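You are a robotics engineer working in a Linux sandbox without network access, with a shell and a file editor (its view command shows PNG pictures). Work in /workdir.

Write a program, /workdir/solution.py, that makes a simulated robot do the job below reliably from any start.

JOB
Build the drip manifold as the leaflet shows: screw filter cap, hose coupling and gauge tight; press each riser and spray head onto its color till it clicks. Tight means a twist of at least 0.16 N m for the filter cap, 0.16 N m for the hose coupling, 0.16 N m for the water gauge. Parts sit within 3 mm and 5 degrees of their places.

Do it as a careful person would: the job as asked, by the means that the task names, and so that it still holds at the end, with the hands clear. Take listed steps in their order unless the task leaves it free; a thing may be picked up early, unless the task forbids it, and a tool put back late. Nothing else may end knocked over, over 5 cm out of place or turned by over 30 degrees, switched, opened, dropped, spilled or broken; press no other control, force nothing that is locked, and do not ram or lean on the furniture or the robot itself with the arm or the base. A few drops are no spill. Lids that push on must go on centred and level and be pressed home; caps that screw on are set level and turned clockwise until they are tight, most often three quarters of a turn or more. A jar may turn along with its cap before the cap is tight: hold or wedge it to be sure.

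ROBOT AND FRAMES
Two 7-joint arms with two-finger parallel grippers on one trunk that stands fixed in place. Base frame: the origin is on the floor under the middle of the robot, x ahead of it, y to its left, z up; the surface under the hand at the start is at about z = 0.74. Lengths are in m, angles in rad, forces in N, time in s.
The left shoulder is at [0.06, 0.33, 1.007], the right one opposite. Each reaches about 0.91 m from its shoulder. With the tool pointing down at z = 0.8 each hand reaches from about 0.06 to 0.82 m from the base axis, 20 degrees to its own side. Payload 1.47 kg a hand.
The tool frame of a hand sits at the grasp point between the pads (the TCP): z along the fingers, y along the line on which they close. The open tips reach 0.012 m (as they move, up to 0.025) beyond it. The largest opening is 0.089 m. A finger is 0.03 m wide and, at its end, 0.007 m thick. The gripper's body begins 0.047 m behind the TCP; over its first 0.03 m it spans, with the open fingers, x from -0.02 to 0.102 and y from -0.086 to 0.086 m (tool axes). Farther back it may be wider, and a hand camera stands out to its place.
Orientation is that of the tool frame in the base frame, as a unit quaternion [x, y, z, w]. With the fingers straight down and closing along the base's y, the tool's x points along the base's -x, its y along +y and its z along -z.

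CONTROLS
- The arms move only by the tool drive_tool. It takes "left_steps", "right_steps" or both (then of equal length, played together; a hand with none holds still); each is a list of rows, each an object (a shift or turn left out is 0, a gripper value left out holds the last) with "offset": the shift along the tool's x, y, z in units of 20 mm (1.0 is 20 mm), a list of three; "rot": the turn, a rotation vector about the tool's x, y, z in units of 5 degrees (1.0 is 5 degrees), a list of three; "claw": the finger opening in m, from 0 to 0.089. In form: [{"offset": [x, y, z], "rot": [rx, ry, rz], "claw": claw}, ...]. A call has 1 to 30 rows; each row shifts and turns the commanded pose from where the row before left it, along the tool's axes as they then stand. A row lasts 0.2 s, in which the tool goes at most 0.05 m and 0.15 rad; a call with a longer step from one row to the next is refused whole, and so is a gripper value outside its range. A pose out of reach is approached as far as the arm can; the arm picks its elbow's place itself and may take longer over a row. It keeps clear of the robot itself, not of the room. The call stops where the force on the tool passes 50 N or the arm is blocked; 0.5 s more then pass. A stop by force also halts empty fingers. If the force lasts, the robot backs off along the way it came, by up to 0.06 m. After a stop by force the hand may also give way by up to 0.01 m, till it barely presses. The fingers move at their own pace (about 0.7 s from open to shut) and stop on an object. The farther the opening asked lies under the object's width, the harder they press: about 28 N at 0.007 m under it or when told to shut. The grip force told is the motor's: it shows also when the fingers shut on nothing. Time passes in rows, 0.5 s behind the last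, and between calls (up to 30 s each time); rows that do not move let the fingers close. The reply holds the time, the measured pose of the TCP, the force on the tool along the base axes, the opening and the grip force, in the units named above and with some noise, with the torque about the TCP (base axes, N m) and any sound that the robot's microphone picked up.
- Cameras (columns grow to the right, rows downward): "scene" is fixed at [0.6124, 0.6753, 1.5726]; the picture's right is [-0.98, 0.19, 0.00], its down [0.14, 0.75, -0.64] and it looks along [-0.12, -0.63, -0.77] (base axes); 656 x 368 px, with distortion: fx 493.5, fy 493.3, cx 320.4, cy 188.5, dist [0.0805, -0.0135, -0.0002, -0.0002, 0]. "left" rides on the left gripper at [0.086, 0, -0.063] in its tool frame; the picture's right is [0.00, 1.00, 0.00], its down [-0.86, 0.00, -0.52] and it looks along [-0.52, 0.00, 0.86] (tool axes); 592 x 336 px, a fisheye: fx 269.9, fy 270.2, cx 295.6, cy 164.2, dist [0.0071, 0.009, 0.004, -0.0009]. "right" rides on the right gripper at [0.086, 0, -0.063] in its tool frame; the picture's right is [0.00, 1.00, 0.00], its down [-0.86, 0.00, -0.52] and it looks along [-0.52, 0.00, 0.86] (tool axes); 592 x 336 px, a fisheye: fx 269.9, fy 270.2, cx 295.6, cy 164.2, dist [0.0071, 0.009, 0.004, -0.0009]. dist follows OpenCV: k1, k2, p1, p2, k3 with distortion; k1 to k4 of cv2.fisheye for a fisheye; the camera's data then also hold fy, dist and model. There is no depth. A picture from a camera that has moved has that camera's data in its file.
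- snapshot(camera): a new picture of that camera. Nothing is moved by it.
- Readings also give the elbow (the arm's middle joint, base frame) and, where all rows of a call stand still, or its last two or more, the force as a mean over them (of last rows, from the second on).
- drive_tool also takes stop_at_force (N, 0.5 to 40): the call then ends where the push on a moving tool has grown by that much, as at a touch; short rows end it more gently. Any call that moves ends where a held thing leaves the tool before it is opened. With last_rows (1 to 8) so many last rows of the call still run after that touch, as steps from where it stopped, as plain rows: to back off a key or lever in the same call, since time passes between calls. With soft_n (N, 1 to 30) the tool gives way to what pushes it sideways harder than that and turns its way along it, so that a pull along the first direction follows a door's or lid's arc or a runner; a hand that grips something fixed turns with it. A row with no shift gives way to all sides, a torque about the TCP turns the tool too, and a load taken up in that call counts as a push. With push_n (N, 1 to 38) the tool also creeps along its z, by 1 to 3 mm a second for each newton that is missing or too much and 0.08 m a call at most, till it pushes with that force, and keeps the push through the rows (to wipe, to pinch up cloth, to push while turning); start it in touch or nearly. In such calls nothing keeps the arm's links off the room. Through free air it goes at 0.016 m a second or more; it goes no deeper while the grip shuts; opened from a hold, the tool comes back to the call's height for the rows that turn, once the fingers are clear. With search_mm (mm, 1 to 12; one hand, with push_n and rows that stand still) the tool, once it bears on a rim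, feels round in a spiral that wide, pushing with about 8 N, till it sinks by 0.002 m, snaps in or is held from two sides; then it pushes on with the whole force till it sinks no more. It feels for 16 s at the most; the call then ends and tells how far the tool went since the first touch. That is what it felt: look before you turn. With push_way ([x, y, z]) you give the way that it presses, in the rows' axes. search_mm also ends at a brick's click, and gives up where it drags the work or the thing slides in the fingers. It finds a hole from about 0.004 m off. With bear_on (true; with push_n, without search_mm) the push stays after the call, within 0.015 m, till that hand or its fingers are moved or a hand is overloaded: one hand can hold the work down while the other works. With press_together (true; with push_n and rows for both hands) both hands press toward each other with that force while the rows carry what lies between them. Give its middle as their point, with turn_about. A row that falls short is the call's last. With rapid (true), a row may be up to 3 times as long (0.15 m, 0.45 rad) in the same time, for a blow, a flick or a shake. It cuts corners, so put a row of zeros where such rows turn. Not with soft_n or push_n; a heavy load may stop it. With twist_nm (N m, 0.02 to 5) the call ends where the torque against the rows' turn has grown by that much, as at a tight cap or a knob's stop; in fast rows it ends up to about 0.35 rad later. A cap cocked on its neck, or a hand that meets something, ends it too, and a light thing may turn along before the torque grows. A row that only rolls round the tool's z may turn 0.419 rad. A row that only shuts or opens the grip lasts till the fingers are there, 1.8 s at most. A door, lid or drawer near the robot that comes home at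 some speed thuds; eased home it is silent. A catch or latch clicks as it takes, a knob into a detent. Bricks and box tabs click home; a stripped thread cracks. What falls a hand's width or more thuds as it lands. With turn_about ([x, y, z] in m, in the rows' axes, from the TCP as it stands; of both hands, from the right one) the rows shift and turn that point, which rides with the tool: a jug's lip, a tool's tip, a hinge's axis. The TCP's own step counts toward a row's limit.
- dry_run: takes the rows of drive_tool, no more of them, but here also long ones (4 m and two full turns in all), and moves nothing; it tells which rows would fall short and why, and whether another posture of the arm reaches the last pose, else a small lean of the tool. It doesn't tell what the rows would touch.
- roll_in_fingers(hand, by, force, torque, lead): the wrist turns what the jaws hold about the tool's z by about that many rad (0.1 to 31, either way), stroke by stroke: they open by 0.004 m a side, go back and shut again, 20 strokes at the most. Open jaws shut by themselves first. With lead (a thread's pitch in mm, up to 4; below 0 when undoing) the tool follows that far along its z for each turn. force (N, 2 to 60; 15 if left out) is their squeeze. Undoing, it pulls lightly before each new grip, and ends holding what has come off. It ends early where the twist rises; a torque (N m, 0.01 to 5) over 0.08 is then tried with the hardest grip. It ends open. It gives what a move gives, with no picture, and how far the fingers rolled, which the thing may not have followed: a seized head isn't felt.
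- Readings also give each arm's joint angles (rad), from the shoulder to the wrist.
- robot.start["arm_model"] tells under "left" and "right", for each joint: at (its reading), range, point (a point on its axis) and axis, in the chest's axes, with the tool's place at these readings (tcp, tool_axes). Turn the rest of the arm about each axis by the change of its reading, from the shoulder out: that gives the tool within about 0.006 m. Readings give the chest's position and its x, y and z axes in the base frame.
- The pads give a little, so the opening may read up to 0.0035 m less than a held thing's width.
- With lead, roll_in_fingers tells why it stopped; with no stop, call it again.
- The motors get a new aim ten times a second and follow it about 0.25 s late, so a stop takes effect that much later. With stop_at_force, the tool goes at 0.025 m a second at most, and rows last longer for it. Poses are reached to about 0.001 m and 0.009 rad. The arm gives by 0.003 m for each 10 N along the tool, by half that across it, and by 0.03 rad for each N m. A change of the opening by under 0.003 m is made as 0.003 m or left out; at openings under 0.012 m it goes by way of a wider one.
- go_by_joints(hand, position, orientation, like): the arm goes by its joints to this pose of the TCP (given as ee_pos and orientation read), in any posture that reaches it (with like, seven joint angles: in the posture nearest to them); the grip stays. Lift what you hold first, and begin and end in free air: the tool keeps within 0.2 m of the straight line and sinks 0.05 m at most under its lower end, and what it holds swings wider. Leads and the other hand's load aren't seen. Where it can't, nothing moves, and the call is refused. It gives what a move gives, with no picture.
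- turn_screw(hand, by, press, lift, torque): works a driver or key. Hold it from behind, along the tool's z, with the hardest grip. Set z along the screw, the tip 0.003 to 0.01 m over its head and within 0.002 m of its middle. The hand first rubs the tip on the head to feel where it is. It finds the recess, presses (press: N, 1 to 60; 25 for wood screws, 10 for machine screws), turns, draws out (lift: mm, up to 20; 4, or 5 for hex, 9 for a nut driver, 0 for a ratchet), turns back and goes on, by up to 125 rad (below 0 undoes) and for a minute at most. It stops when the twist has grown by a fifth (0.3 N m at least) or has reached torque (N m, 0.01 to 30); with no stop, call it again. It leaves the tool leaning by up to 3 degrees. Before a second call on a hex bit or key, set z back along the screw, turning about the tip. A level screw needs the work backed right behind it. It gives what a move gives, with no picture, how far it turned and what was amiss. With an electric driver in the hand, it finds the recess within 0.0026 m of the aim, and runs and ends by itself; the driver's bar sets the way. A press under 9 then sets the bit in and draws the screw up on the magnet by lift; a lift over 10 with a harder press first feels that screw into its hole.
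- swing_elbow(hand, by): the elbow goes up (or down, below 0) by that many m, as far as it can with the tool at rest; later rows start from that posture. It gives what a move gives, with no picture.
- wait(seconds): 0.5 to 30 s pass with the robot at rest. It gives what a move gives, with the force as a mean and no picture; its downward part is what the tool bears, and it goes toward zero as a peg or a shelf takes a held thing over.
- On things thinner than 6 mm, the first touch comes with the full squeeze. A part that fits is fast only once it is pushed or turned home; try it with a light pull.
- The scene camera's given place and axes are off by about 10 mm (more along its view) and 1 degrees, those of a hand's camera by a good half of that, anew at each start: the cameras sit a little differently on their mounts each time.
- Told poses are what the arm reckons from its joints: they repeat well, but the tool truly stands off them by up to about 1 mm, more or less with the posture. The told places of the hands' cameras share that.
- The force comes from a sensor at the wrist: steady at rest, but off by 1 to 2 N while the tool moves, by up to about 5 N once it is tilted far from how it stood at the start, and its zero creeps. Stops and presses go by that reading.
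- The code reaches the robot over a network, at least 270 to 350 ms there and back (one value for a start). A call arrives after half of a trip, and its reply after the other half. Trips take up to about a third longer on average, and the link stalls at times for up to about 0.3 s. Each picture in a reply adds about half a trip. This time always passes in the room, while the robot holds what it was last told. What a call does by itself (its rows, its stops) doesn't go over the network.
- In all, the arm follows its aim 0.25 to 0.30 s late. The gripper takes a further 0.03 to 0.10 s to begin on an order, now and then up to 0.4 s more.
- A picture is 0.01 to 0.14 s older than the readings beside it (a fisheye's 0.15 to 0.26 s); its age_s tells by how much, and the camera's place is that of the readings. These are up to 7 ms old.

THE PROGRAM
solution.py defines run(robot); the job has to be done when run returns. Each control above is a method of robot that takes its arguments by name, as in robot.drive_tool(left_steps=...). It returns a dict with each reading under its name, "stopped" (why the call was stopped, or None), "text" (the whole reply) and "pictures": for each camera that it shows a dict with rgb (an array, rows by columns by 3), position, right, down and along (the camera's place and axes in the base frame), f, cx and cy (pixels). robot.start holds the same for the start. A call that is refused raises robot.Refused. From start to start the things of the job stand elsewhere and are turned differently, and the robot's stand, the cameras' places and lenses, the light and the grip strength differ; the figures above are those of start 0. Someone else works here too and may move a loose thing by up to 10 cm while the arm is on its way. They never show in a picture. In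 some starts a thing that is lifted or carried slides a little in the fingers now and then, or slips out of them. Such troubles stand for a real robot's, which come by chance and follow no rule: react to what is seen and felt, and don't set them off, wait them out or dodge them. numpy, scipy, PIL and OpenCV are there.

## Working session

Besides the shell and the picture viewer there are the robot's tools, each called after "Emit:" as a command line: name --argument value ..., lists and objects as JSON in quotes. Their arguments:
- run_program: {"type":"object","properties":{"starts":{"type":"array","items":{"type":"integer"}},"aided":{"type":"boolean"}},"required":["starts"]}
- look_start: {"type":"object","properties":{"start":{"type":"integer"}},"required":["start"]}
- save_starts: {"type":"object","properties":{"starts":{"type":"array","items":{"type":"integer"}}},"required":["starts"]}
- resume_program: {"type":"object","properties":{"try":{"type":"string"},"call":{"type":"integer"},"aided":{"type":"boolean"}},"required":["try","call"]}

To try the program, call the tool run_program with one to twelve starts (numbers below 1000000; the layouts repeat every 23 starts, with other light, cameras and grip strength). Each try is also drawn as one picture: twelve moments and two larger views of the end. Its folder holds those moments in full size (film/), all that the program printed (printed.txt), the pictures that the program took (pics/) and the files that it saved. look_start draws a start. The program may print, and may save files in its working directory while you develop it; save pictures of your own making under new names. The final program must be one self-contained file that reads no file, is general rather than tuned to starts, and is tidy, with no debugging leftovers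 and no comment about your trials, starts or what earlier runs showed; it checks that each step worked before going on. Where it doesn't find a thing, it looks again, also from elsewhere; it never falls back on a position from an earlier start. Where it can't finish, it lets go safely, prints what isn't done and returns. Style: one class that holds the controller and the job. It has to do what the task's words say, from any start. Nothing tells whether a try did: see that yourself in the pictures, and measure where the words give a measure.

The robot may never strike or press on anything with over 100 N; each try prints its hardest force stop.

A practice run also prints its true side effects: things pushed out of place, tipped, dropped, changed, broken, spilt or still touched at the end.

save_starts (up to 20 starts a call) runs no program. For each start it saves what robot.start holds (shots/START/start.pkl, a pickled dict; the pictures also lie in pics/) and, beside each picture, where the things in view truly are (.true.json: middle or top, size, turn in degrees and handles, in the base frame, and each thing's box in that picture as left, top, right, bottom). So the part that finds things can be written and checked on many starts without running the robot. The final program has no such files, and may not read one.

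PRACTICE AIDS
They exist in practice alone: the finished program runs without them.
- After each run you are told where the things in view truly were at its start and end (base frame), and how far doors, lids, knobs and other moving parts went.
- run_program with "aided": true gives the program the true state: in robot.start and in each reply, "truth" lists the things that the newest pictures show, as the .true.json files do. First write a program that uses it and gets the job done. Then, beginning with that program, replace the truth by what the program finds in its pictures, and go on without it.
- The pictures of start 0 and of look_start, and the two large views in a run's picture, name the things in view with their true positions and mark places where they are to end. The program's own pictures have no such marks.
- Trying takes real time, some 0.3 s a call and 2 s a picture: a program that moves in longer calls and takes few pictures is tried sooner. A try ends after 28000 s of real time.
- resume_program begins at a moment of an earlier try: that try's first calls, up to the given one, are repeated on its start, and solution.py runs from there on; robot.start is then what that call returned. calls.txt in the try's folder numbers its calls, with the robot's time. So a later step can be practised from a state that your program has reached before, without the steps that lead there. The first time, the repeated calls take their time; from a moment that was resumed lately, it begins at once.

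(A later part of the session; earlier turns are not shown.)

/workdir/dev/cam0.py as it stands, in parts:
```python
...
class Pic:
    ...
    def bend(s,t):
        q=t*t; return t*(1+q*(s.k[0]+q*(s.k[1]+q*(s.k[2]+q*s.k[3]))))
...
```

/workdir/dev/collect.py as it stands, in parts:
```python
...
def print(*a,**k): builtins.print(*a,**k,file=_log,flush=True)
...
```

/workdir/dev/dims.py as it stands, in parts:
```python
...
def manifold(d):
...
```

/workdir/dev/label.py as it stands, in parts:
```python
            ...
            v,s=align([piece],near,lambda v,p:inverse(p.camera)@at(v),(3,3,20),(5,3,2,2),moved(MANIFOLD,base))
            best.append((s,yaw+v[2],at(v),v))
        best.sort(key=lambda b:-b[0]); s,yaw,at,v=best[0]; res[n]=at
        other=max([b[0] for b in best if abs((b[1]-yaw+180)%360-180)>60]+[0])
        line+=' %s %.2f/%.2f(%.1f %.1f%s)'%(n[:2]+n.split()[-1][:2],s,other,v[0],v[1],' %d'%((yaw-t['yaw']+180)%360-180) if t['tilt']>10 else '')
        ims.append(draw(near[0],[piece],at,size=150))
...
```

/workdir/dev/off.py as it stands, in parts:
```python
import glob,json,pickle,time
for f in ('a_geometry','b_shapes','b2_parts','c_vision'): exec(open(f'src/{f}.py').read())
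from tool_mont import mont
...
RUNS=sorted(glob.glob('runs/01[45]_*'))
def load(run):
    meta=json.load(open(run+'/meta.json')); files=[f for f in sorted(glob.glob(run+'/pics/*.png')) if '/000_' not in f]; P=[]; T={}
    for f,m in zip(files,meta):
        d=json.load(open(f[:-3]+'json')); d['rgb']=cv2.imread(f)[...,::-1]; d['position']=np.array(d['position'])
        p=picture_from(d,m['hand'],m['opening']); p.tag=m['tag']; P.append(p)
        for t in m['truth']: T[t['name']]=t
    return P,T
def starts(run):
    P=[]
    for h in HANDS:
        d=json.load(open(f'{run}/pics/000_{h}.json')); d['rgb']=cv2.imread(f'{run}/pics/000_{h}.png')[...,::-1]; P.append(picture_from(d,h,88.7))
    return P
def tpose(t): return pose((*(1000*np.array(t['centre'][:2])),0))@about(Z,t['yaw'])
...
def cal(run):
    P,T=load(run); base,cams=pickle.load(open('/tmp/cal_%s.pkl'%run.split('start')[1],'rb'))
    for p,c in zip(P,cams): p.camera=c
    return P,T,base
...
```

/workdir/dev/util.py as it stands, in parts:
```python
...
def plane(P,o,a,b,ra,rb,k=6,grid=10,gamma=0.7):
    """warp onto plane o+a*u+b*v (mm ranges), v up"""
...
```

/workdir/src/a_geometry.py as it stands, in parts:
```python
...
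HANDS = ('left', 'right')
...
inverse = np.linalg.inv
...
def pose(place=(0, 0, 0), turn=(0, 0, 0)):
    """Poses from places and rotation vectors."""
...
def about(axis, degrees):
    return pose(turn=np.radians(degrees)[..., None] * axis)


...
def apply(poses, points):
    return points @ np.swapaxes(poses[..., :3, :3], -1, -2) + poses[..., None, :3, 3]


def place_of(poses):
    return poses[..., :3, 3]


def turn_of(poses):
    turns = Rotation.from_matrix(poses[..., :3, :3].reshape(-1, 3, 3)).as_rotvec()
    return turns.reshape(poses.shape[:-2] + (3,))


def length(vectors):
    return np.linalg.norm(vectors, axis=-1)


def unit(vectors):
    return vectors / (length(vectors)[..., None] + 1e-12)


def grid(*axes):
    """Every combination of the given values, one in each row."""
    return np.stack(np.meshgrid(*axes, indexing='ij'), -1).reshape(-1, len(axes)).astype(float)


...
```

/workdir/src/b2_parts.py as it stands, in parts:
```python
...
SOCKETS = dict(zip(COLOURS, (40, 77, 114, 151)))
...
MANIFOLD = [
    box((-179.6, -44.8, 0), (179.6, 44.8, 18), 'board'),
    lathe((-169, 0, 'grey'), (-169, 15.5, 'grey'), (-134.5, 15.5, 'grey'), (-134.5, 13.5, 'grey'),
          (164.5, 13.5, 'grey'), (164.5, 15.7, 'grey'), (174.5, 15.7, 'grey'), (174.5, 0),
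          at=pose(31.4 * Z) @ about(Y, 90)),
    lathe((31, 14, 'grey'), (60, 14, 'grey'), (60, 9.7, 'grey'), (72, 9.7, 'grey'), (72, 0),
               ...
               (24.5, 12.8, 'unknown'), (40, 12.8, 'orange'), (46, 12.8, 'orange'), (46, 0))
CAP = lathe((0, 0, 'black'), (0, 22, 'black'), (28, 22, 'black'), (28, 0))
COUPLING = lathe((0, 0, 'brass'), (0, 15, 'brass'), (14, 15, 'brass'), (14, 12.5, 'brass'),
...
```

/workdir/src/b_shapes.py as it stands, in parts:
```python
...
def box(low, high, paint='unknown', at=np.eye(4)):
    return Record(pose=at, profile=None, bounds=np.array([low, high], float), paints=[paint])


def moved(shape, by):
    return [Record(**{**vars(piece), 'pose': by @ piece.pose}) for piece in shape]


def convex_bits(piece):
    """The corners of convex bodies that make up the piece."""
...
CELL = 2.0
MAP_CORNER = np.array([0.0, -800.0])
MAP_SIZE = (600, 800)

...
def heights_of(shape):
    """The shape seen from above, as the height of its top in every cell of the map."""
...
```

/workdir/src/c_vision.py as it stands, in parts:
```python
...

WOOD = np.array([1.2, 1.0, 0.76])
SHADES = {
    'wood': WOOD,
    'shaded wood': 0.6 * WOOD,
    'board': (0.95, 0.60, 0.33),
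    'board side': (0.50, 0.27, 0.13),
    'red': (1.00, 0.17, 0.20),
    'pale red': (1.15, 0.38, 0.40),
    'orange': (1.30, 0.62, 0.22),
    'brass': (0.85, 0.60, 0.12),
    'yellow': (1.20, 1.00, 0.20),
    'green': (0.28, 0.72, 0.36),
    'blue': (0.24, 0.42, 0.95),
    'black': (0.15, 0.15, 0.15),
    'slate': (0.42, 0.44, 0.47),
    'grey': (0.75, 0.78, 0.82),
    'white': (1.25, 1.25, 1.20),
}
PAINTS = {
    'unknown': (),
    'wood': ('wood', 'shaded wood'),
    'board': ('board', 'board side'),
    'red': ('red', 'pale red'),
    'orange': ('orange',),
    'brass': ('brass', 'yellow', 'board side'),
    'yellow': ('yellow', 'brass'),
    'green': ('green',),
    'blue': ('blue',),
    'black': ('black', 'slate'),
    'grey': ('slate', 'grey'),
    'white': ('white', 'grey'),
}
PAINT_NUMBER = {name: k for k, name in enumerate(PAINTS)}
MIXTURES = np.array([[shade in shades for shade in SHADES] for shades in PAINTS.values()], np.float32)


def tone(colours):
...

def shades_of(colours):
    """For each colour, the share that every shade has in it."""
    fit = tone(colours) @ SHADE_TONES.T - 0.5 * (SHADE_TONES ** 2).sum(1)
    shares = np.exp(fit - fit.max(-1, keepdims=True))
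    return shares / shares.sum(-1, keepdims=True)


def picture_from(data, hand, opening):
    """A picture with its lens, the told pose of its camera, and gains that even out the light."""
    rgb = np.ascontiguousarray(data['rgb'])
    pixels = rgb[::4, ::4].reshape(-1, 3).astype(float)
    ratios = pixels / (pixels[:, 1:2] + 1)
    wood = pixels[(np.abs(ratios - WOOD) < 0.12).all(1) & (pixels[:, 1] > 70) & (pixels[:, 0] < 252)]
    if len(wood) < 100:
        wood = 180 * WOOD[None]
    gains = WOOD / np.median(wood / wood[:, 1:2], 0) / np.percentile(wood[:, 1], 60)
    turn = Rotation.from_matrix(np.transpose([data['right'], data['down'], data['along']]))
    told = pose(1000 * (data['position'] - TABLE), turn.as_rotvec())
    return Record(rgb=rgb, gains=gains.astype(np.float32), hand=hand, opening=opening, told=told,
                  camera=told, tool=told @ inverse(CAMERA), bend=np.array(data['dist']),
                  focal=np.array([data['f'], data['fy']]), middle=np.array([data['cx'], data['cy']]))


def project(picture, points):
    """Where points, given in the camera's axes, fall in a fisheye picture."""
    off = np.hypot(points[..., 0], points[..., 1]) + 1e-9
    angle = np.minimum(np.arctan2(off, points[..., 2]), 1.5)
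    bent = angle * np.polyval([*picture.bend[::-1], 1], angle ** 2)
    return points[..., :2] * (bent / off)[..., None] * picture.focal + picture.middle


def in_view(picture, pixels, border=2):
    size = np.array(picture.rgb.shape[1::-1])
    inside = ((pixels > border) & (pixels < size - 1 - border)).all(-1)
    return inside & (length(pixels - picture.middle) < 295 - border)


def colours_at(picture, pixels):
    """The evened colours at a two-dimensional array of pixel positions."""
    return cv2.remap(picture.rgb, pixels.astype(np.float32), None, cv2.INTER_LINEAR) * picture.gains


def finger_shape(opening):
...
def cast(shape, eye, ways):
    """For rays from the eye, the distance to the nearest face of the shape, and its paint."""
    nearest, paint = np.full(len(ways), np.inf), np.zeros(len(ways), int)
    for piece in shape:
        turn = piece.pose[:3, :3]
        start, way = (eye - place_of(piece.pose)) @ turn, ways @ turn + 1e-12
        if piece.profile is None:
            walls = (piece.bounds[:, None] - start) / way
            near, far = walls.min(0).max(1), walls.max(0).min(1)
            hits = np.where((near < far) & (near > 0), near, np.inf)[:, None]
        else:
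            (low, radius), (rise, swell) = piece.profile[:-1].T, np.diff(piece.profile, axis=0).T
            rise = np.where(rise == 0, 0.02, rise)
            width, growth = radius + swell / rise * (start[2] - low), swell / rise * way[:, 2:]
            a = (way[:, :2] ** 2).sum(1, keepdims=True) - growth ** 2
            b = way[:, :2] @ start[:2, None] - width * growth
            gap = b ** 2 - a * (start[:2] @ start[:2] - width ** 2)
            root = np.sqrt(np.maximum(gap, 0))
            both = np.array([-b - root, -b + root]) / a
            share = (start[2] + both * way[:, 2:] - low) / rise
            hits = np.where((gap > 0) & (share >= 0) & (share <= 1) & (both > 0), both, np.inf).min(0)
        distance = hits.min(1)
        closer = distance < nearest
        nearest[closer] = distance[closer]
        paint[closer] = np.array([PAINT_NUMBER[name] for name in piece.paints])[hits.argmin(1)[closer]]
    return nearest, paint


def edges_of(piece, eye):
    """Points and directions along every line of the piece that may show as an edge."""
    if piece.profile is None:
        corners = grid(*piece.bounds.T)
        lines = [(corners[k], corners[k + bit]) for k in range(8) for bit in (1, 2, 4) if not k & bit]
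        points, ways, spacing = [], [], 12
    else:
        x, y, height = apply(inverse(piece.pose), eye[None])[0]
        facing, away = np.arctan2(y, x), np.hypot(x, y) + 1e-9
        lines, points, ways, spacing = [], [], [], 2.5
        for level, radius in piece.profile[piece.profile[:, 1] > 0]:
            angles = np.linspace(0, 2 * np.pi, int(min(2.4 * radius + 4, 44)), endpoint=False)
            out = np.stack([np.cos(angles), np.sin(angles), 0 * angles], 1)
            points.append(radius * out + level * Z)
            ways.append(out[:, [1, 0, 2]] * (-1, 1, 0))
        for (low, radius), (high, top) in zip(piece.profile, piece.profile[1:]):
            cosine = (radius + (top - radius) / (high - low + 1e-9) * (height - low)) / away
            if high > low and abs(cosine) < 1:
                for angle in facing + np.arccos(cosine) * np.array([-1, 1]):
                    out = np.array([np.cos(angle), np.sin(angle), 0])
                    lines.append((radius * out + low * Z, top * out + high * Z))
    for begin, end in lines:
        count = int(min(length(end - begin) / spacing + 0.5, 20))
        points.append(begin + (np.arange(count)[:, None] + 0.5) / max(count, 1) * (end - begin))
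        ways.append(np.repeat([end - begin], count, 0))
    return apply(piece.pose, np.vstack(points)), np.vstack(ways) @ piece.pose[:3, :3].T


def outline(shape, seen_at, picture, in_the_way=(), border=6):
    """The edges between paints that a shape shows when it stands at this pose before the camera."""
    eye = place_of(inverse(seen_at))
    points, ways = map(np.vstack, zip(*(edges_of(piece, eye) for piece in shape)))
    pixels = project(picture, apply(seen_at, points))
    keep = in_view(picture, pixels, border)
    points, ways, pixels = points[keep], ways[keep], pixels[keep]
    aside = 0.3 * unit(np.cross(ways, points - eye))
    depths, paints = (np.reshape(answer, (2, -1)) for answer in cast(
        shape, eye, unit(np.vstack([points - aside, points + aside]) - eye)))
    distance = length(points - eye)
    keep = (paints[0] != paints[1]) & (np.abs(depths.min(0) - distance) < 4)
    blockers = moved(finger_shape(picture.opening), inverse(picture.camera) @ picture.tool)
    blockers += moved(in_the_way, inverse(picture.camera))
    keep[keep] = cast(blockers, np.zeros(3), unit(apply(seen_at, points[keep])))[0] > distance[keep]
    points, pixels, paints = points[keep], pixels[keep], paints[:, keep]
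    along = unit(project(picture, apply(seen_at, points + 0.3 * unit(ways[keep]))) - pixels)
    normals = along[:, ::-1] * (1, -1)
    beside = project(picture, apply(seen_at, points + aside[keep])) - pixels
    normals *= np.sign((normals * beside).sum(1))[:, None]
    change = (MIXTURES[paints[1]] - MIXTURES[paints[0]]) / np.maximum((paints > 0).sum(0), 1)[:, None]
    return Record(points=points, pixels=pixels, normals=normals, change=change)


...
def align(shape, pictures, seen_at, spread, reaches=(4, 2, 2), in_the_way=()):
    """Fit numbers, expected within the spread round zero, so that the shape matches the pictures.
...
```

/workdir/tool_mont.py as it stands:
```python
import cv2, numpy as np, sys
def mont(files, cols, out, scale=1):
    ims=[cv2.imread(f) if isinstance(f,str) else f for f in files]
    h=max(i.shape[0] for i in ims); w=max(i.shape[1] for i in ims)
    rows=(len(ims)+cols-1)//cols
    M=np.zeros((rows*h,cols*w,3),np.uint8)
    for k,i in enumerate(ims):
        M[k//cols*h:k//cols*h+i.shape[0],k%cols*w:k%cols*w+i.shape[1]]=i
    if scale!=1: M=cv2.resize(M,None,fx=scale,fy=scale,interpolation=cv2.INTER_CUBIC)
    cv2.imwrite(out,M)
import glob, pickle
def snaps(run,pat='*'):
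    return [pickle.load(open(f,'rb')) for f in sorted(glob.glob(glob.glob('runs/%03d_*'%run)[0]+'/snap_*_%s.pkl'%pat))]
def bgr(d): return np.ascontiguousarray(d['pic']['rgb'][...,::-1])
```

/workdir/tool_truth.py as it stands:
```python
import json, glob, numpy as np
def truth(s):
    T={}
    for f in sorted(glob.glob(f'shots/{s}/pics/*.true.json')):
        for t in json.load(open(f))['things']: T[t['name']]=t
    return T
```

View /workdir/v/a.png

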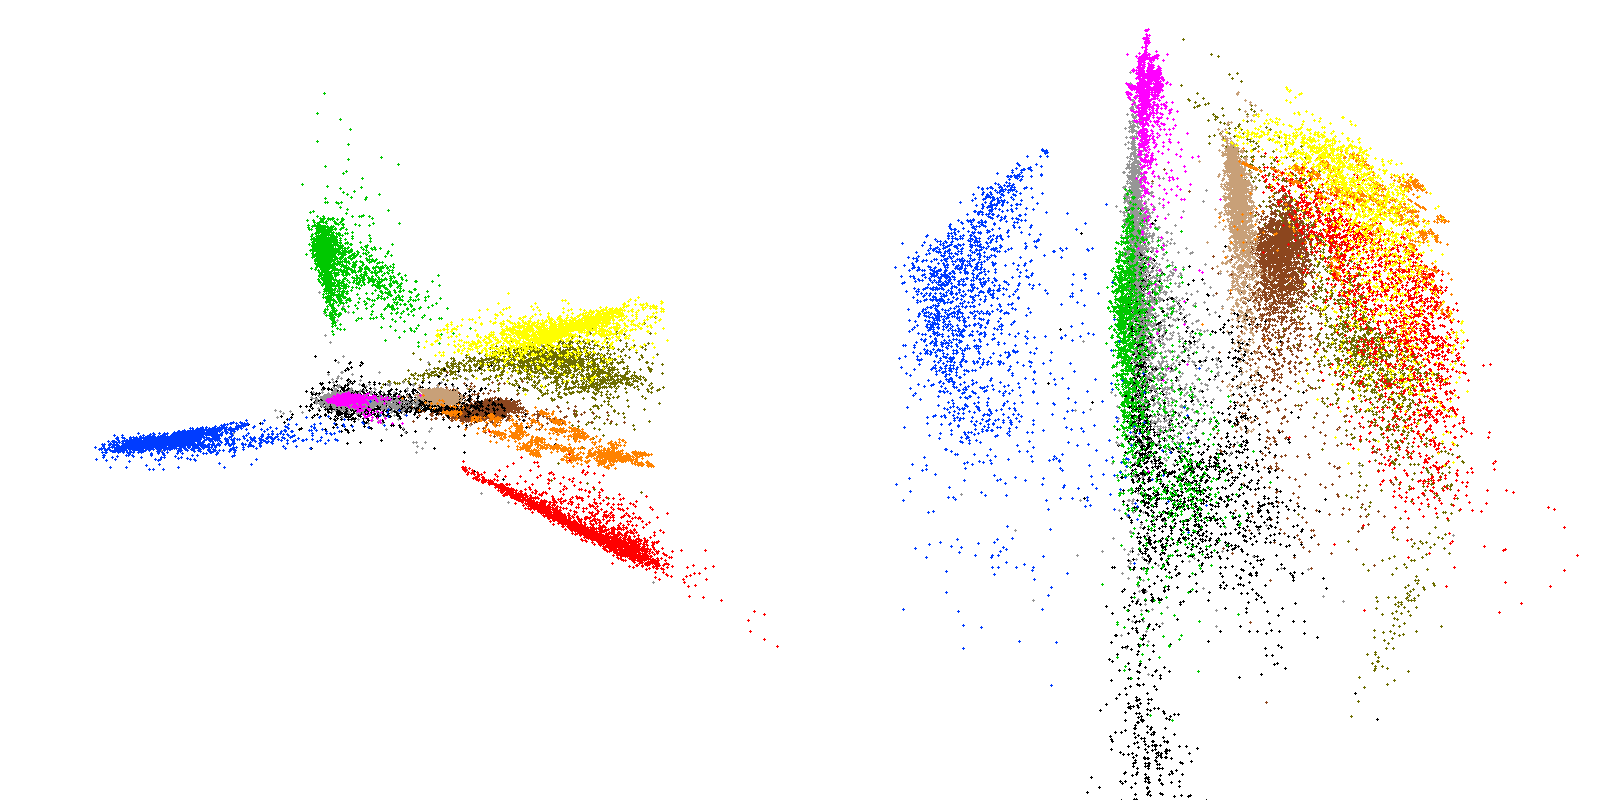

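```bash
cd /workdir && cat > t.py <<'E'
exec(open('dev/off.py').read())
D=pickle.load(open('dev/pixels.pkl','rb'))
for k,v in D.items():
    tot=v.sum(1); a=(v[:,0]-v[:,2])/(tot+.25)*100; b=(v[:,1]-(v[:,0]+v[:,2])/2)/(tot+.25)*100; l=np.log(tot+.3)
    sl,ic=np.polyfit(a,b,1) if k not in('green',) else (0,b.mean())
    r=b-sl*(a-a.mean()); q=lambda x:np.percentile(x,[2,16,50,84,98])
    print('%-7s'%k,'a',q(a),'slope %.2f'%sl,'b',q(r),'l',q(l))
E
./py t.py
```

```text
brass   a [11.77 24.58 33.06 39.94 46.04] slope -0.06 b [-2.74  2.3   4.48  6.32  8.04] l [-0.49  0.27  0.56  1.    1.43]
board   a [14.59 18.12 20.57 23.06 28.73] slope 0.02 b [-2.8  -2.1  -1.53 -0.84 -0.12] l [0.   0.66 0.89 1.01 1.1 ]
black   a [-4.02 -2.01  0.8  12.56 20.94] slope -0.02 b [-2.88 -1.09 -0.31  0.32  1.85] l [-1.06 -0.3   0.13  0.61  0.91]
grey    a [-4.2  -2.75 -1.62  2.12  9.22] slope -0.03 b [-1.53 -0.4  -0.01  0.33  1.61] l [-0.14  0.43  0.86  1.14  1.37]
wood    a [11.63 12.79 13.85 15.09 16.61] slope -0.07 b [-0.29  0.23  0.58  0.89  1.29] l [0.56 0.91 1.12 1.24 1.33]
orange  a [15.18 23.35 32.86 41.79 46.35] slope -0.21 b [-8.09 -6.93 -5.75 -4.34 -2.69] l [0.61 0.93 1.13 1.24 1.28]
red     a [21.58 29.16 37.97 44.47 49.7 ] slope -0.39 b [-19.03 -18.27 -17.58 -16.16 -12.27] l [-0.04  0.36  0.73  1.    1.18]
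yellow  a [16.82 25.46 32.78 39.9  46.9 ] slope 0.11 b [ 4.7   7.86  9.38 10.71 12.31] l [0.35 0.72 1.11 1.31 1.41]
green   a [-5.51 -4.51 -3.01  3.07 10.41] slope 0.00 b [10.77 14.87 19.16 21.92 26.67] l [-0.37  0.1   0.57  0.83  1.04]
blue    a [-37.17 -33.41 -28.15 -20.83  -4.9 ] slope 0.07 b [-7.58 -6.34 -5.57 -4.84 -4.17] l [-0.16  0.34  0.71  0.98  1.2 ]
white   a [-3.49 -1.68 -0.7   1.05  3.75] slope -0.05 b [-1.29 -0.27  0.12  0.41  0.71] l [1.05 1.37 1.53 1.61 1.7 ]
```

```bash
cd /workdir && ./py - <<'E'
s=open('src/c_vision.py').read()
a=s.index("WOOD = "); b=s.index("def picture_from")
s=s[:a]+'''WOOD = np.array([1.2, 1.0, 0.76])
# Mean and spread of warmth, of greenness and of lightness; how greenness goes with warmth.
PAINTS = {
    'unknown': (0, 60, 0, 40, 0.5, 3, 0),
    'wood': (14, 1.8, 0.6, 0.7, 1.05, 0.28, -0.05),
    'board': (21, 3, -1.5, 0.9, 0.8, 0.3, 0),
    'orange': (33, 9, -5.7, 1.3, 1.05, 0.22, -0.21),
    'red': (37, 8, -17, 2, 0.65, 0.35, -0.39),
    'brass': (32, 8, 4.2, 2.3, 0.55, 0.45, 0),
    'yellow': (32, 8, 9.2, 1.8, 1.05, 0.3, 0.11),
    'green': (-1, 4.5, 17, 5, 0.5, 0.4, -0.4),
    'blue': (-25, 9, -5.3, 1.3, 0.65, 0.38, 0.07),
    'black': (4, 8, -0.3, 1, -0.05, 0.45, 0),
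    'grey': (-0.5, 3, 0, 0.7, 0.8, 0.35, 0),
    'white': (-0.5, 2, 0.1, 0.6, 1.5, 0.17, 0),
}
PAINT_NUMBER = {name: k for k, name in enumerate(PAINTS)}
PAINT_TABLE = np.array(list(PAINTS.values()), np.float32).T


def paint_fits(colours):
    """For each evened colour, how well it passes for each paint, from 0 to 1."""
    red, green, blue = np.moveaxis(colours, -1, 0)[..., None]
    total = red + green + blue + 0.25
    warmth = 100 * (red - blue) / total - PAINT_TABLE[0]
    greenness = 100 * (green - (red + blue) / 2) / total - PAINT_TABLE[2] - PAINT_TABLE[6] * warmth
    lightness = np.log(total + 0.05) - PAINT_TABLE[4]
    spreads = PAINT_TABLE[1:6:2]
    off = (warmth / spreads[0]) ** 2 + (greenness / spreads[1]) ** 2 + (lightness / spreads[2]) ** 2
    likely = np.exp(-6 * np.log1p(off / 9)) / spreads.prod(0)
    fits = np.minimum(3 * likely / likely.max(-1, keepdims=True), 1)
    fits[..., 0] = 0
    return fits


'''+s[b:]
s=s.replace('''    change = (MIXTURES[paints[1]] - MIXTURES[paints[0]]) / np.maximum((paints > 0).sum(0), 1)[:, None]
''','''    change = np.subtract(*np.eye(len(PAINTS))[paints[::-1]]) / np.maximum((paints > 0).sum(0), 1)[:, None]
''').replace("shades_of(colours)","paint_fits(colours)")
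s=s.replace('''def in_view(''','''def rays_through(picture, pixels):
    """The directions, in the camera's axes, that these pixels look along."""
    flat = (pixels - picture.middle) / picture.focal
    angle = bent = length(flat)
    for _ in range(3):
        angle = bent / np.polyval([*picture.bend[::-1], 1], angle ** 2)
    return np.concatenate([unit(flat) * np.sin(angle)[..., None], np.cos(angle)[..., None]], -1)


def in_view(''')
s=s.replace('''    blockers = moved(finger_shape(picture.opening), inverse(picture.camera) @ picture.tool)
    blockers += moved(in_the_way, inverse(picture.camera))
    keep[keep] = cast(blockers, np.zeros(3), unit(apply(seen_at, points[keep])))[0] > distance[keep]
''','''    keep[keep] = free_sight(picture, unit(apply(seen_at, points[keep])), in_the_way) > distance[keep]
''')
s=s.replace('''def edges_of(''','''def free_sight(picture, ways, in_the_way):
    """How far the camera sees along these directions of its own, past the fingers and other things."""
    blockers = moved(finger_shape(picture.opening), picture.tool) + list(in_the_way)
    return cast(blockers, place_of(picture.camera), ways @ picture.camera[:3, :3].T)[0]


def edges_of(''')
s+='''

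def likeness(piece, paint, at, pictures, in_the_way=()):
    """From 0 to 1, how well the piece at this pose covers the patch of its paint in the pictures."""
    shared, either = 0.0, 5.0
    for picture in pictures:
        seen_at = inverse(picture.camera) @ at
        corners = project(picture, apply(seen_at, convex_bits(piece).reshape(-1, 3)))
        low, high = corners.min(0), corners.max(0)
        border, step = 0.25 * (high - low).min(), max(1, np.sqrt(np.prod(high - low) / 700))
        pixels = grid(*(np.arange(a - border, b + border, step) for a, b in zip(low, high)))
        pixels = pixels[in_view(picture, pixels)]
        if len(pixels):
            ways = rays_through(picture, pixels)
            distance, paints = cast(moved([piece], seen_at), np.zeros(3), ways)
            counted = free_sight(picture, ways, in_the_way) >= distance
            fits = paint_fits(colours_at(picture, pixels[None]))[0]
            shared += fits[np.arange(len(paints)), paints][counted].sum()
            either += np.where(np.isinf(distance), fits[:, PAINT_NUMBER[paint]], paints > 0)[counted].sum()
    return shared / either
'''
open('src/c_vision.py','w').write(s)
s=open('dev/label.py').read()
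s=s.replace("best.append((s,yaw+v[2],at(v),v))","lk=likeness(piece,{'filter screen':'orange','filter cap':'black','hose coupling':'brass','water gauge':'white'}.get(n,n.split()[0]),at(v),near,moved(MANIFOLD,base)); best.append((lk,yaw+v[2],at(v),v,s))").replace("s,yaw,at,v=best[0]","s,yaw,at,v,e=best[0]")
s=s.replace("line+=' %s %.2f/%.2f(%.1f %.1f%s)'%(n[:2]+n.split()[-1][:2],s,other,v[0],v[1],","line+=' %s %d/%d e%d(%s)'%(n[:2]+n.split()[-1][:2],100*s,100*other,100*e,")
open('dev/label.py','w').write(s)
E
time ./py dev/label.py
```

```text
100  fisc 81/0 e51() fica 78/0 e61() hoco 86/55 e63( 0) waga 87/0 e50() reri 77/12 e70( -67) rehe 83/78 e63( 0) yeri 73/0 e56() yehe 71/62 e56( -4) grri 79/0 e62() grhe 80/76 e65( 0) blri 83/0 e63() blhe 83/79 e64( 0)
103  fisc 73/0 e60() fica 70/0 e50() hoco 86/54 e67( 0) waga 89/0 e51() reri 52/13 e44( -69) rehe 76/66 e59( 2) yeri 70/0 e58() yehe 74/64 e54( 2) grri 53/0 e37() grhe 76/71 e61( 0) blri 87/0 e62() blhe 80/72 e65( 0)
115  fisc 81/0 e45() fica 50/0 e57() hoco 85/56 e59( 0) waga 89/0 e38() reri 88/18 e73( -68) rehe 84/76 e71( 0) yeri 56/0 e48() yehe 70/61 e54( 1) grri 74/0 e60() grhe 71/66 e68( 0) blri 76/0 e69() blhe 81/78 e66( 0)
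120  fisc 82/0 e57() fica 69/0 e76() hoco 87/54 e67( 0) waga 88/0 e57() reri 68/17 e67( -67) rehe 86/77 e69( 0) yeri 48/0 e56() yehe 72/56 e61( -1) grri 64/0 e59() grhe 82/76 e69( 4) blri 72/0 e65() blhe 83/80 e64( 0)
125  fisc 78/0 e55() fica 38/0 e73() hoco 83/55 e57( 0) waga 91/0 e57() reri 81/15 e66( 67) rehe 86/75 e63( 0) yeri 69/0 e60() yehe 78/63 e53( 1) grri 73/0 e58() grhe 77/75 e53( 0) blri 83/0 e64() blhe 82/76 e63( 1)
128  fisc 75/0 e51() fica 52/0 e72() hoco 87/51 e65( 0) waga 92/0 e63() reri 84/22 e67( -67) rehe 82/70 e57( 0) yeri 64/0 e56() yehe 69/61 e50( 2) grri 74/0 e61() grhe 81/78 e67( 0) blri 75/0 e67() blhe 53/50 e37( 0)
131  fisc 78/0 e57() fica 49/0 e69() hoco 88/51 e67( 0) waga 84/0 e51() reri 83/22 e67( 67) rehe 86/74 e66( 1) yeri 62/0 e53() yehe 77/72 e63( 0) grri 78/0 e66() grhe 82/77 e69( 0) blri 79/0 e68() blhe 81/72 e66( 0)
137  fisc 79/0 e50() fica 56/0 e72() hoco 90/56 e69( 0) waga 91/0 e58() reri 85/22 e67( 68) rehe 85/75 e72( 0) yeri 51/0 e54() yehe 68/64 e58( 0) grri 51/0 e58() grhe 72/70 e56( 179) blri 76/0 e67() blhe 87/80 e73( 0)
real	0m32.261s
user	0m31.183s
sys	0m0.152s
```

View /workdir/v/a.png

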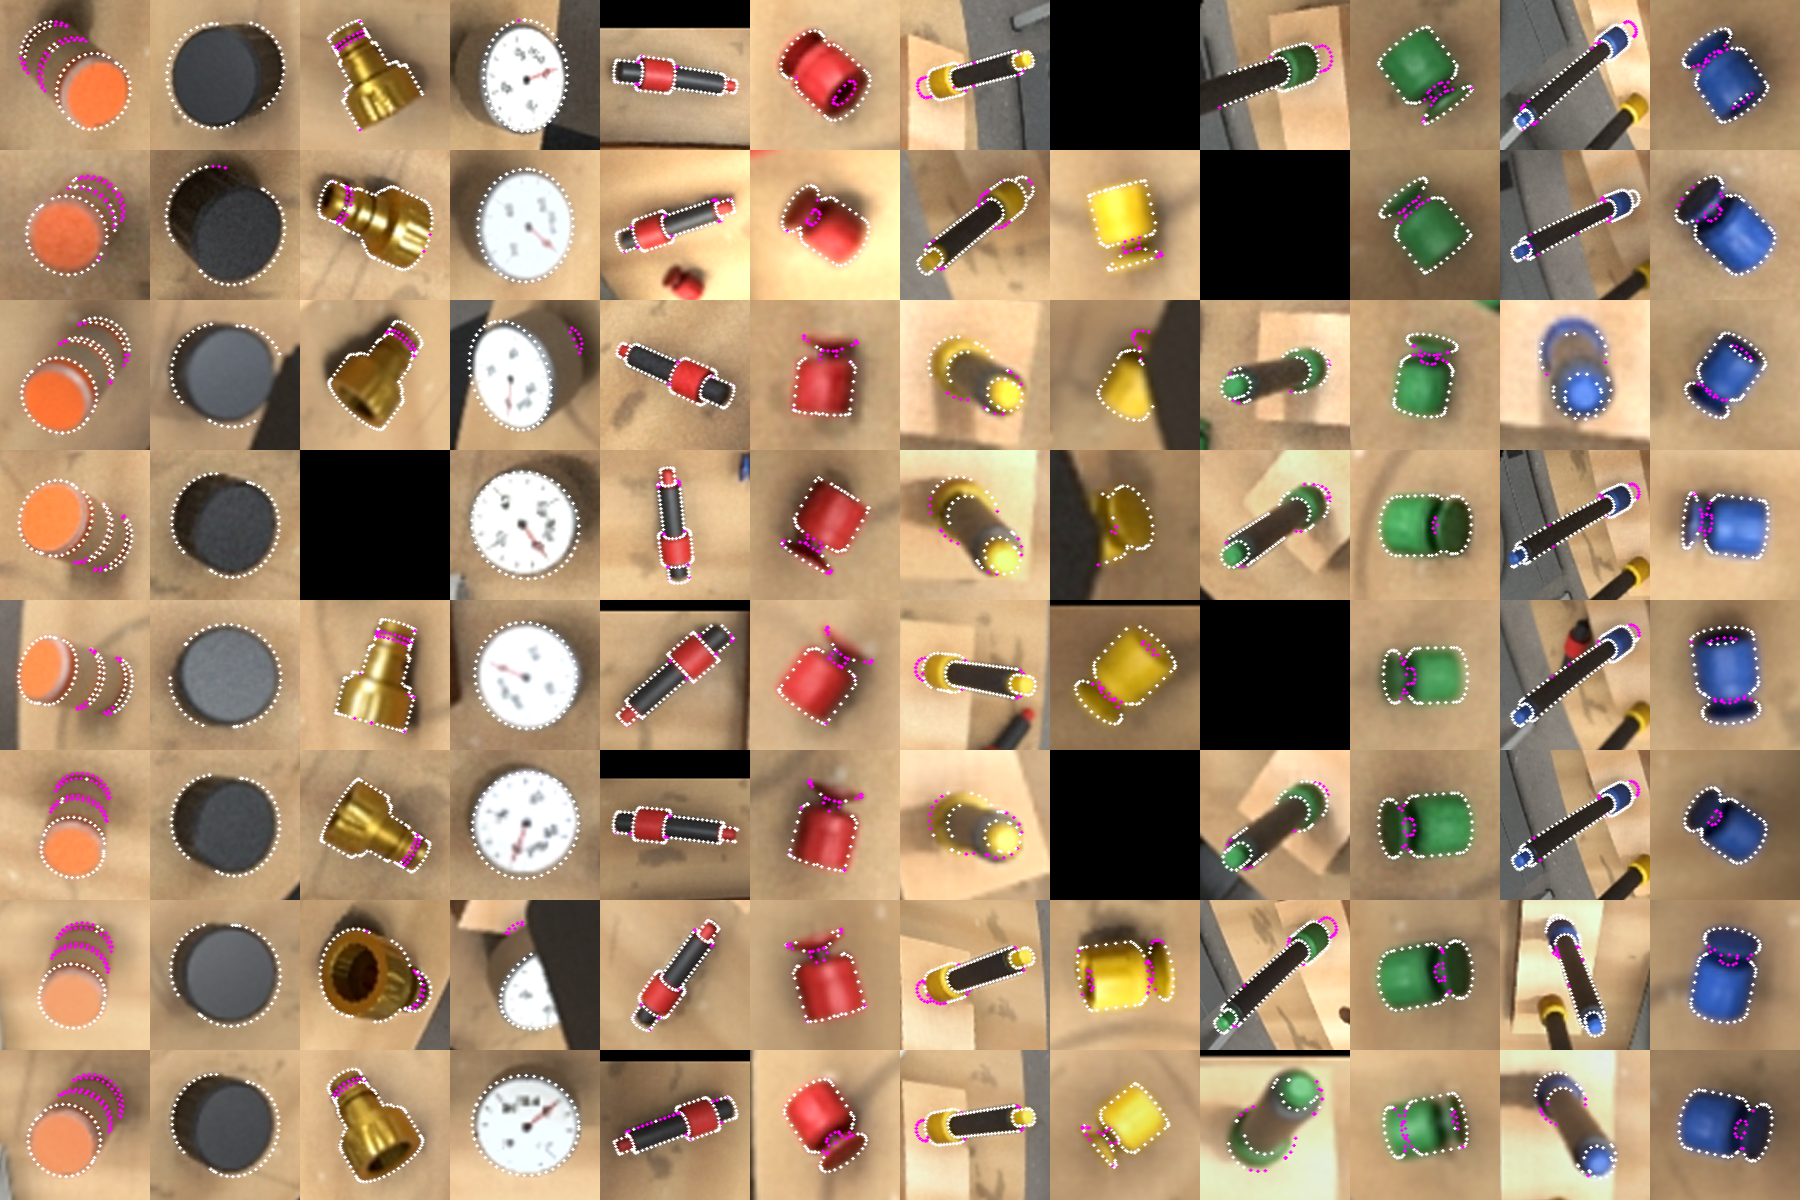

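```bash
cd /workdir && ./py - <<'E'
s=open('src/c_vision.py').read()
s=s.replace("""    'grey': (""","""    'slate': (0, 3.5, 0, 0.8, 0.3, 0.4, 0),
    'grey': (""")
s=s.replace('''    return Record(rgb=rgb, gains=gains.astype(np.float32), hand=hand, opening=opening, told=told,
                  camera=told, tool''','''    return Record(rgb=rgb, gains=gains.astype(np.float32), hand=hand, opening=opening, told=told,
                  fits=None, camera=told, tool''')
open('src/c_vision.py','w').write(s)
s=open('src/b_shapes.py').read()
s=s.replace('''MAP_CORNER = np.array([0.0, -800.0])
MAP_SIZE = (600, 800)''','''MAP_CORNER = np.array([100.0, -700.0])
MAP_SIZE = (500, 700)''')
s=s.replace('''    if piece.profile is None:
        return apply(piece.pose, grid(*piece.bounds.T))[None]
    circle = about(Z, np.arange(0, 360, 22.5))[:, :3, 0]
    rings = piece.profile[:, None, 1:] * circle + piece.profile[:, None, :1] * Z
''','''    if piece.profile is None:
        across, along, up = piece.bounds.T
        levels = np.linspace(*up, int((up[1] - up[0]) / 8) + 2)
        rings = np.array([grid(across, along, (level,)) for level in levels])
    else:
        circle = about(Z, np.arange(0, 360, 22.5))[:, :3, 0]
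        rings = piece.profile[:, None, 1:] * circle + piece.profile[:, None, :1] * Z
''')
open('src/b_shapes.py','w').write(s)
s=open('src/b2_parts.py').read()
s=s.replace("(0, 22, 'black'), (28, 22, 'black'), (28, 0))","(0, 22, 'black'), (28, 22, 'slate'), (28, 0))")
open('src/b2_parts.py','w').write(s)
E
cat > src/d_finding.py <<'E'


# ---------------------------------------------------------------- finding things on the table

SPOT = 2 * CELL
SPOTS = grid(*(corner + SPOT * np.arange(size // 2) for corner, size in zip(MAP_CORNER, MAP_SIZE)), (0,))
SPOTS = SPOTS.reshape(MAP_SIZE[0] // 2, MAP_SIZE[1] // 2, 3)


def sightings(picture, level, paint):
    """For the spots of a level plane: how well each shows the paint, and how well it is seen."""
    if picture.fits is None:
        pixels = np.dstack(np.meshgrid(*(np.arange(0, size, 2) for size in picture.rgb.shape[1::-1])))
        ways = rays_through(picture, pixels[::2, ::2])
        hidden = np.isfinite(free_sight(picture, ways.reshape(-1, 3), ())).reshape(ways.shape[:2])
        hidden = cv2.resize(cv2.dilate(np.uint8(hidden), None), pixels.shape[1::-1])
        fits = paint_fits(picture.rgb[::2, ::2] * picture.gains)
        fits[..., 0] = in_view(picture, pixels) & (hidden == 0)
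        picture.fits = np.ascontiguousarray(np.moveaxis(np.uint8(255 * fits), -1, 0))
    points = apply(inverse(picture.camera), SPOTS + level * Z)
    pixels = np.float32(project(picture, points) / 2)
    seen, fit = (cv2.remap(picture.fits[k], pixels, None, cv2.INTER_LINEAR) / 255
                 for k in (0, PAINT_NUMBER[paint]))
    return fit * seen, seen * np.minimum(300 / length(points), 1) ** 2


def votes(pictures, level, paint):
    """How well the pictures agree that the paint lies at each spot of a level plane."""
    total, weight = 0, 0.2
    for picture in pictures:
        fit, seen = sightings(picture, level, paint)
        total, weight = total + fit * seen, weight + seen
    return total / weight


def blurred(values, by):
    return cv2.GaussianBlur(np.float32(values), None, by / SPOT)


def rough_manifold(pictures):
    """The pose at which the coloured tags and rings of the manifold match best."""
    marks = [(blurred(votes(pictures, level, colour), 5), (x, y))
             for colour, x in SOCKETS.items() for level, y in ((18, -32), (60, 0))]
    board = blurred(votes(pictures, 18, 'board'), 5) / 4
    marks += [(board, place) for place in grid((-160, -50, 60, 160), (32,))]
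    found = []
    for turned in about(Z, np.arange(0, 360, 3)):
        match = sum(np.roll(values, np.rint(-turned[:2, :2] @ place / SPOT).astype(int), (0, 1))
                    for values, place in marks)
        found.append((match.max(), pose(SPOTS.reshape(-1, 3)[match.argmax()]) @ turned))
    return max(found, key=lambda entry: entry[0])[1]


def calibrate(pictures, manifold, reaches):
    """Fit the manifold's pose together with the way each camera sits on its hand."""
    def placed(numbers):
        return manifold @ pose(numbers[..., :3], numbers[..., 3:4] * Z)

    def mount(numbers, hand):
        own = numbers[..., 4 + 6 * HANDS.index(hand):]
        return pose(own[..., :3], own[..., 3:6])

    numbers, score = align(
        MANIFOLD, pictures, lambda n, picture: inverse(picture.camera @ mount(n, picture.hand)) @ placed(n),
        [8, 8, 0.1, 0.04] + 2 * [3, 3, 4, 0.008, 0.008, 0.008], reaches)
    return placed(numbers), {hand: mount(numbers, hand) for hand in HANDS}, score


def bare_table(pictures):
    """Where the pictures show the table's wood."""
    count = sum(fit * (seen > 0.2) for fit, seen in (sightings(p, 0, 'wood') for p in pictures))
    return cv2.medianBlur(np.uint8(count > 0.8), 3) > 0


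def leaflets(pictures, manifold, bare):
    """The shapes of the sheets of paper that lean back behind the line of the manifold."""
    spots = apply(inverse(manifold), SPOTS)
    paper = ~bare & (blurred(votes(pictures, 0, 'white'), 6) > 0.25) & (np.abs(spots[..., 1] - 95) < 50)
    count, labels = cv2.connectedComponents(cv2.morphologyEx(np.uint8(paper), cv2.MORPH_OPEN, np.ones((3, 3))))
    shape = []
    for sheet in (spots[labels == k] for k in range(1, count)):
        if len(sheet) * SPOT ** 2 > 3000:
            (left, front, _), right = np.percentile(sheet, 0.5, axis=0) - SPOT, sheet[:, 0].max() + SPOT
            at = manifold @ pose(front * Y)
            shape += [box((left, 0, 0), (right, 3, 300), at=at @ about(X, -27)),
                      box((left, 135, 0), (right, 200, 268), at=at)]
    return shape
E
sed -i "s/'c_vision'):/'c_vision','d_finding'):/" dev/off.py
cat > t.py <<'E'
exec(open('dev/off.py').read())
import tool_truth
for s in range(26):
    P=starts(f'shots/{s}'); t0=time.process_time(); m=rough_manifold(P); t1=time.process_time(); T=tpose(tool_truth.truth(s)['drip manifold'])
    m2,mo,sc=calibrate(P,m,(8,5,3,2))
    f=lambda m:np.r_[place_of(inverse(T)@m)[:2],np.degrees(turn_of(inverse(T)@m))[2]]
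    print(s,f(m),f(m2),round(sc,2),round(t1-t0,2),round(time.process_time()-t1,2))
E
./py t.py
```

```text
0 [ 4.24  5.66 -0.  ] [ 0.67 -2.8   0.08] 0.54 0.29 0.14
1 [-5. 10. -0.] [-2.17  4.56 -0.26] 0.54 0.27 0.13
2 [ 2.81  2.25 -1.  ] [ 6.78 -2.54 -0.48] 0.61 0.28 0.14
3 [ 0. -3. -0.] [ 2.19 -2.98 -0.21] 0.6 0.28 0.14
4 [18.87 -7.33  2.  ] [ 6.21 -0.93 -0.16] 0.59 0.26 0.12
5 [-3.16  8.95 -5.  ] [-2.91  2.88 -0.02] 0.55 0.25 0.13
6 [ 1. -4.  3.] [ 2.75 -1.21 -0.05] 0.52 0.26 0.13
7 [-1.  0. -0.] [ 0.96  1.5  -0.04] 0.61 0.26 0.13
8 [ 6.1   2.79 -2.  ] [ 3.88  1.71 -0.67] 0.64 0.25 0.13
9 [-2.07  1.93 -1.  ] [-2.38 -3.13  0.16] 0.51 0.26 0.12
10 [-7.16 -8.88  5.  ] [-2.82 -0.76  0.59] 0.61 0.25 0.13
11 [ 4.24 -4.24 -0.  ] [ 1.37 -3.42 -0.13] 0.59 0.24 0.14
12 [ 7. -5. -0.] [ 3.69 -4.93 -0.22] 0.56 0.29 0.13
13 [ 1.  3. -0.] [-0.41  1.83  0.03] 0.62 0.25 0.15
14 [ 1. -4.  3.] [-0.41 -1.07  0.18] 0.58 0.26 0.13
15 [ 5.16 -1.56 -1.  ] [ 1.29 -6.47 -0.32] 0.64 0.25 0.14
16 [  7.07 -13.53   5.  ] [ 3.61 -9.89  0.65] 0.59 0.26 0.13
17 [ 0.21 -6.   -1.  ] [-1.17 -2.79 -0.59] 0.58 0.27 0.13
18 [  5. -18.   3.] [ 4.32 -5.82 -0.26] 0.55 0.27 0.13
19 [ 4.03 -0.86 -1.  ] [-0.49 -2.84 -0.04] 0.59 0.27 0.14
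20 [ 8.09 -4.86  1.  ] [ 0.08 -2.74  0.55] 0.6 0.27 0.14
21 [-0.95 -3.02 -2.  ] [-1.22 -6.06 -0.64] 0.62 0.29 0.14
22 [ 2.92  1.21 -2.  ] [-0.16 -2.18  0.11] 0.64 0.26 0.14
23 [ 1.41 -2.83  3.  ] [ 1.93 -4.85  0.15] 0.6 0.26 0.12
24 [ 3. -6. -0.] [ 0.96 -6.21  0.24] 0.54 0.26 0.13
25 [-1.52  5.89 -1.  ] [-4.34  5.28 -0.05] 0.63 0.26 0.14
```

```bash
cd /workdir && cat > t.py <<'E'
exec(open('dev/off.py').read())
import tool_truth
def show(P,m,T):
    bare=bare_table(P); L=leaflets(P,m,bare); H=heights_of(L)[::2,::2]
    im=np.dstack([bare*120,bare*120,bare*120]).astype(np.uint8); im[...,0]+=np.uint8(120*votes(P,0,'white')); im[...,2]=np.maximum(im[...,2],np.uint8((H>0)*(80+H*.6)))
    t=T['manifold leaflet']; c=apply(tpose(t),np.array([[-210,-96.5,0],[210,-96.5,0],[210,96.5,0],[-210,96.5,0]]))
    im=cv2.resize(im,None,fx=1.5,fy=1.5); cv2.polylines(im,[np.int32((c[:,1::-1]-MAP_CORNER[::-1])/4*1.5)],True,(0,255,0),1)
    return im
ims=[]
for run in RUNS[:6]:
    P,T,base=cal(run); S=starts(run)
    for p in S: q=[q for q in P if q.hand==p.hand][0]; p.camera=p.told@inverse(q.told)@q.camera
    ims+=[show(P+S,base,T)]
for s in (0,1,2,4,11,16):
    P=starts(f'shots/{s}'); m,mo,sc=calibrate(P,rough_manifold(P),(8,5,3,2))
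    for p in P: p.camera=p.camera@mo[p.hand]
    ims.append(show(P,m,tool_truth.truth(s)))
mont(ims,3,'v/a.png')
E
./py t.py
```

```text
Traceback (most recent call last):
  File "/workdir/t.py", line 17, in <module>
    ims.append(show(P,m,tool_truth.truth(s)))
               ~~~~^^^^^^^^^^^^^^^^^^^^^^^^^
  File "/workdir/t.py", line 6, in show
    t=T['manifold leaflet']; c=apply(tpose(t),np.array([[-210,-96.5,0],[210,-96.5,0],[210,96.5,0],[-210,96.5,0]]))
      ~^^^^^^^^^^^^^^^^^^^^
KeyError: 'manifold leaflet'
```

View /workdir/v/a.png

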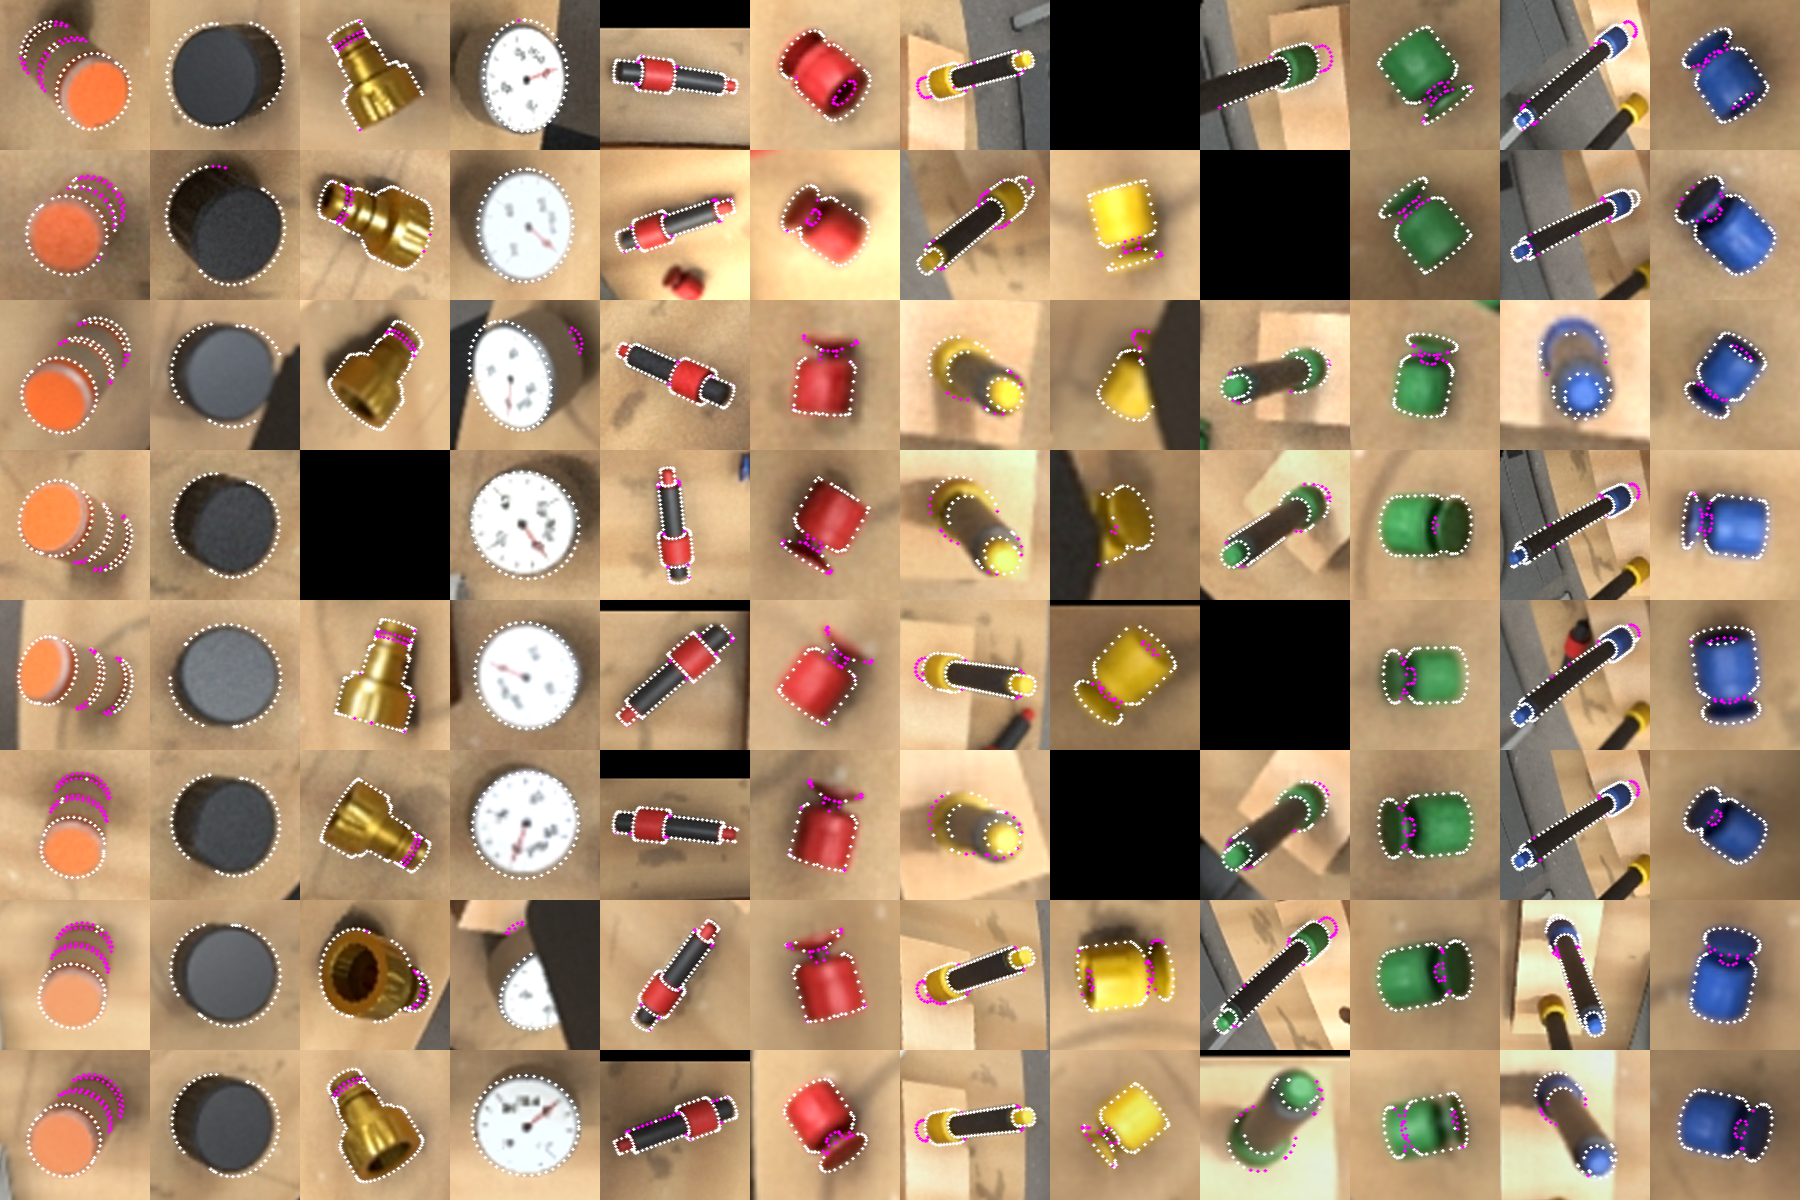

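```bash
cd /workdir && sed -i "s/t=T\['manifold leaflet'\]/t=T.get('manifold leaflet',T['drip manifold'])/" t.py && ./py t.py && cp v/a.png v/b.png
```

```text
(no output)
```

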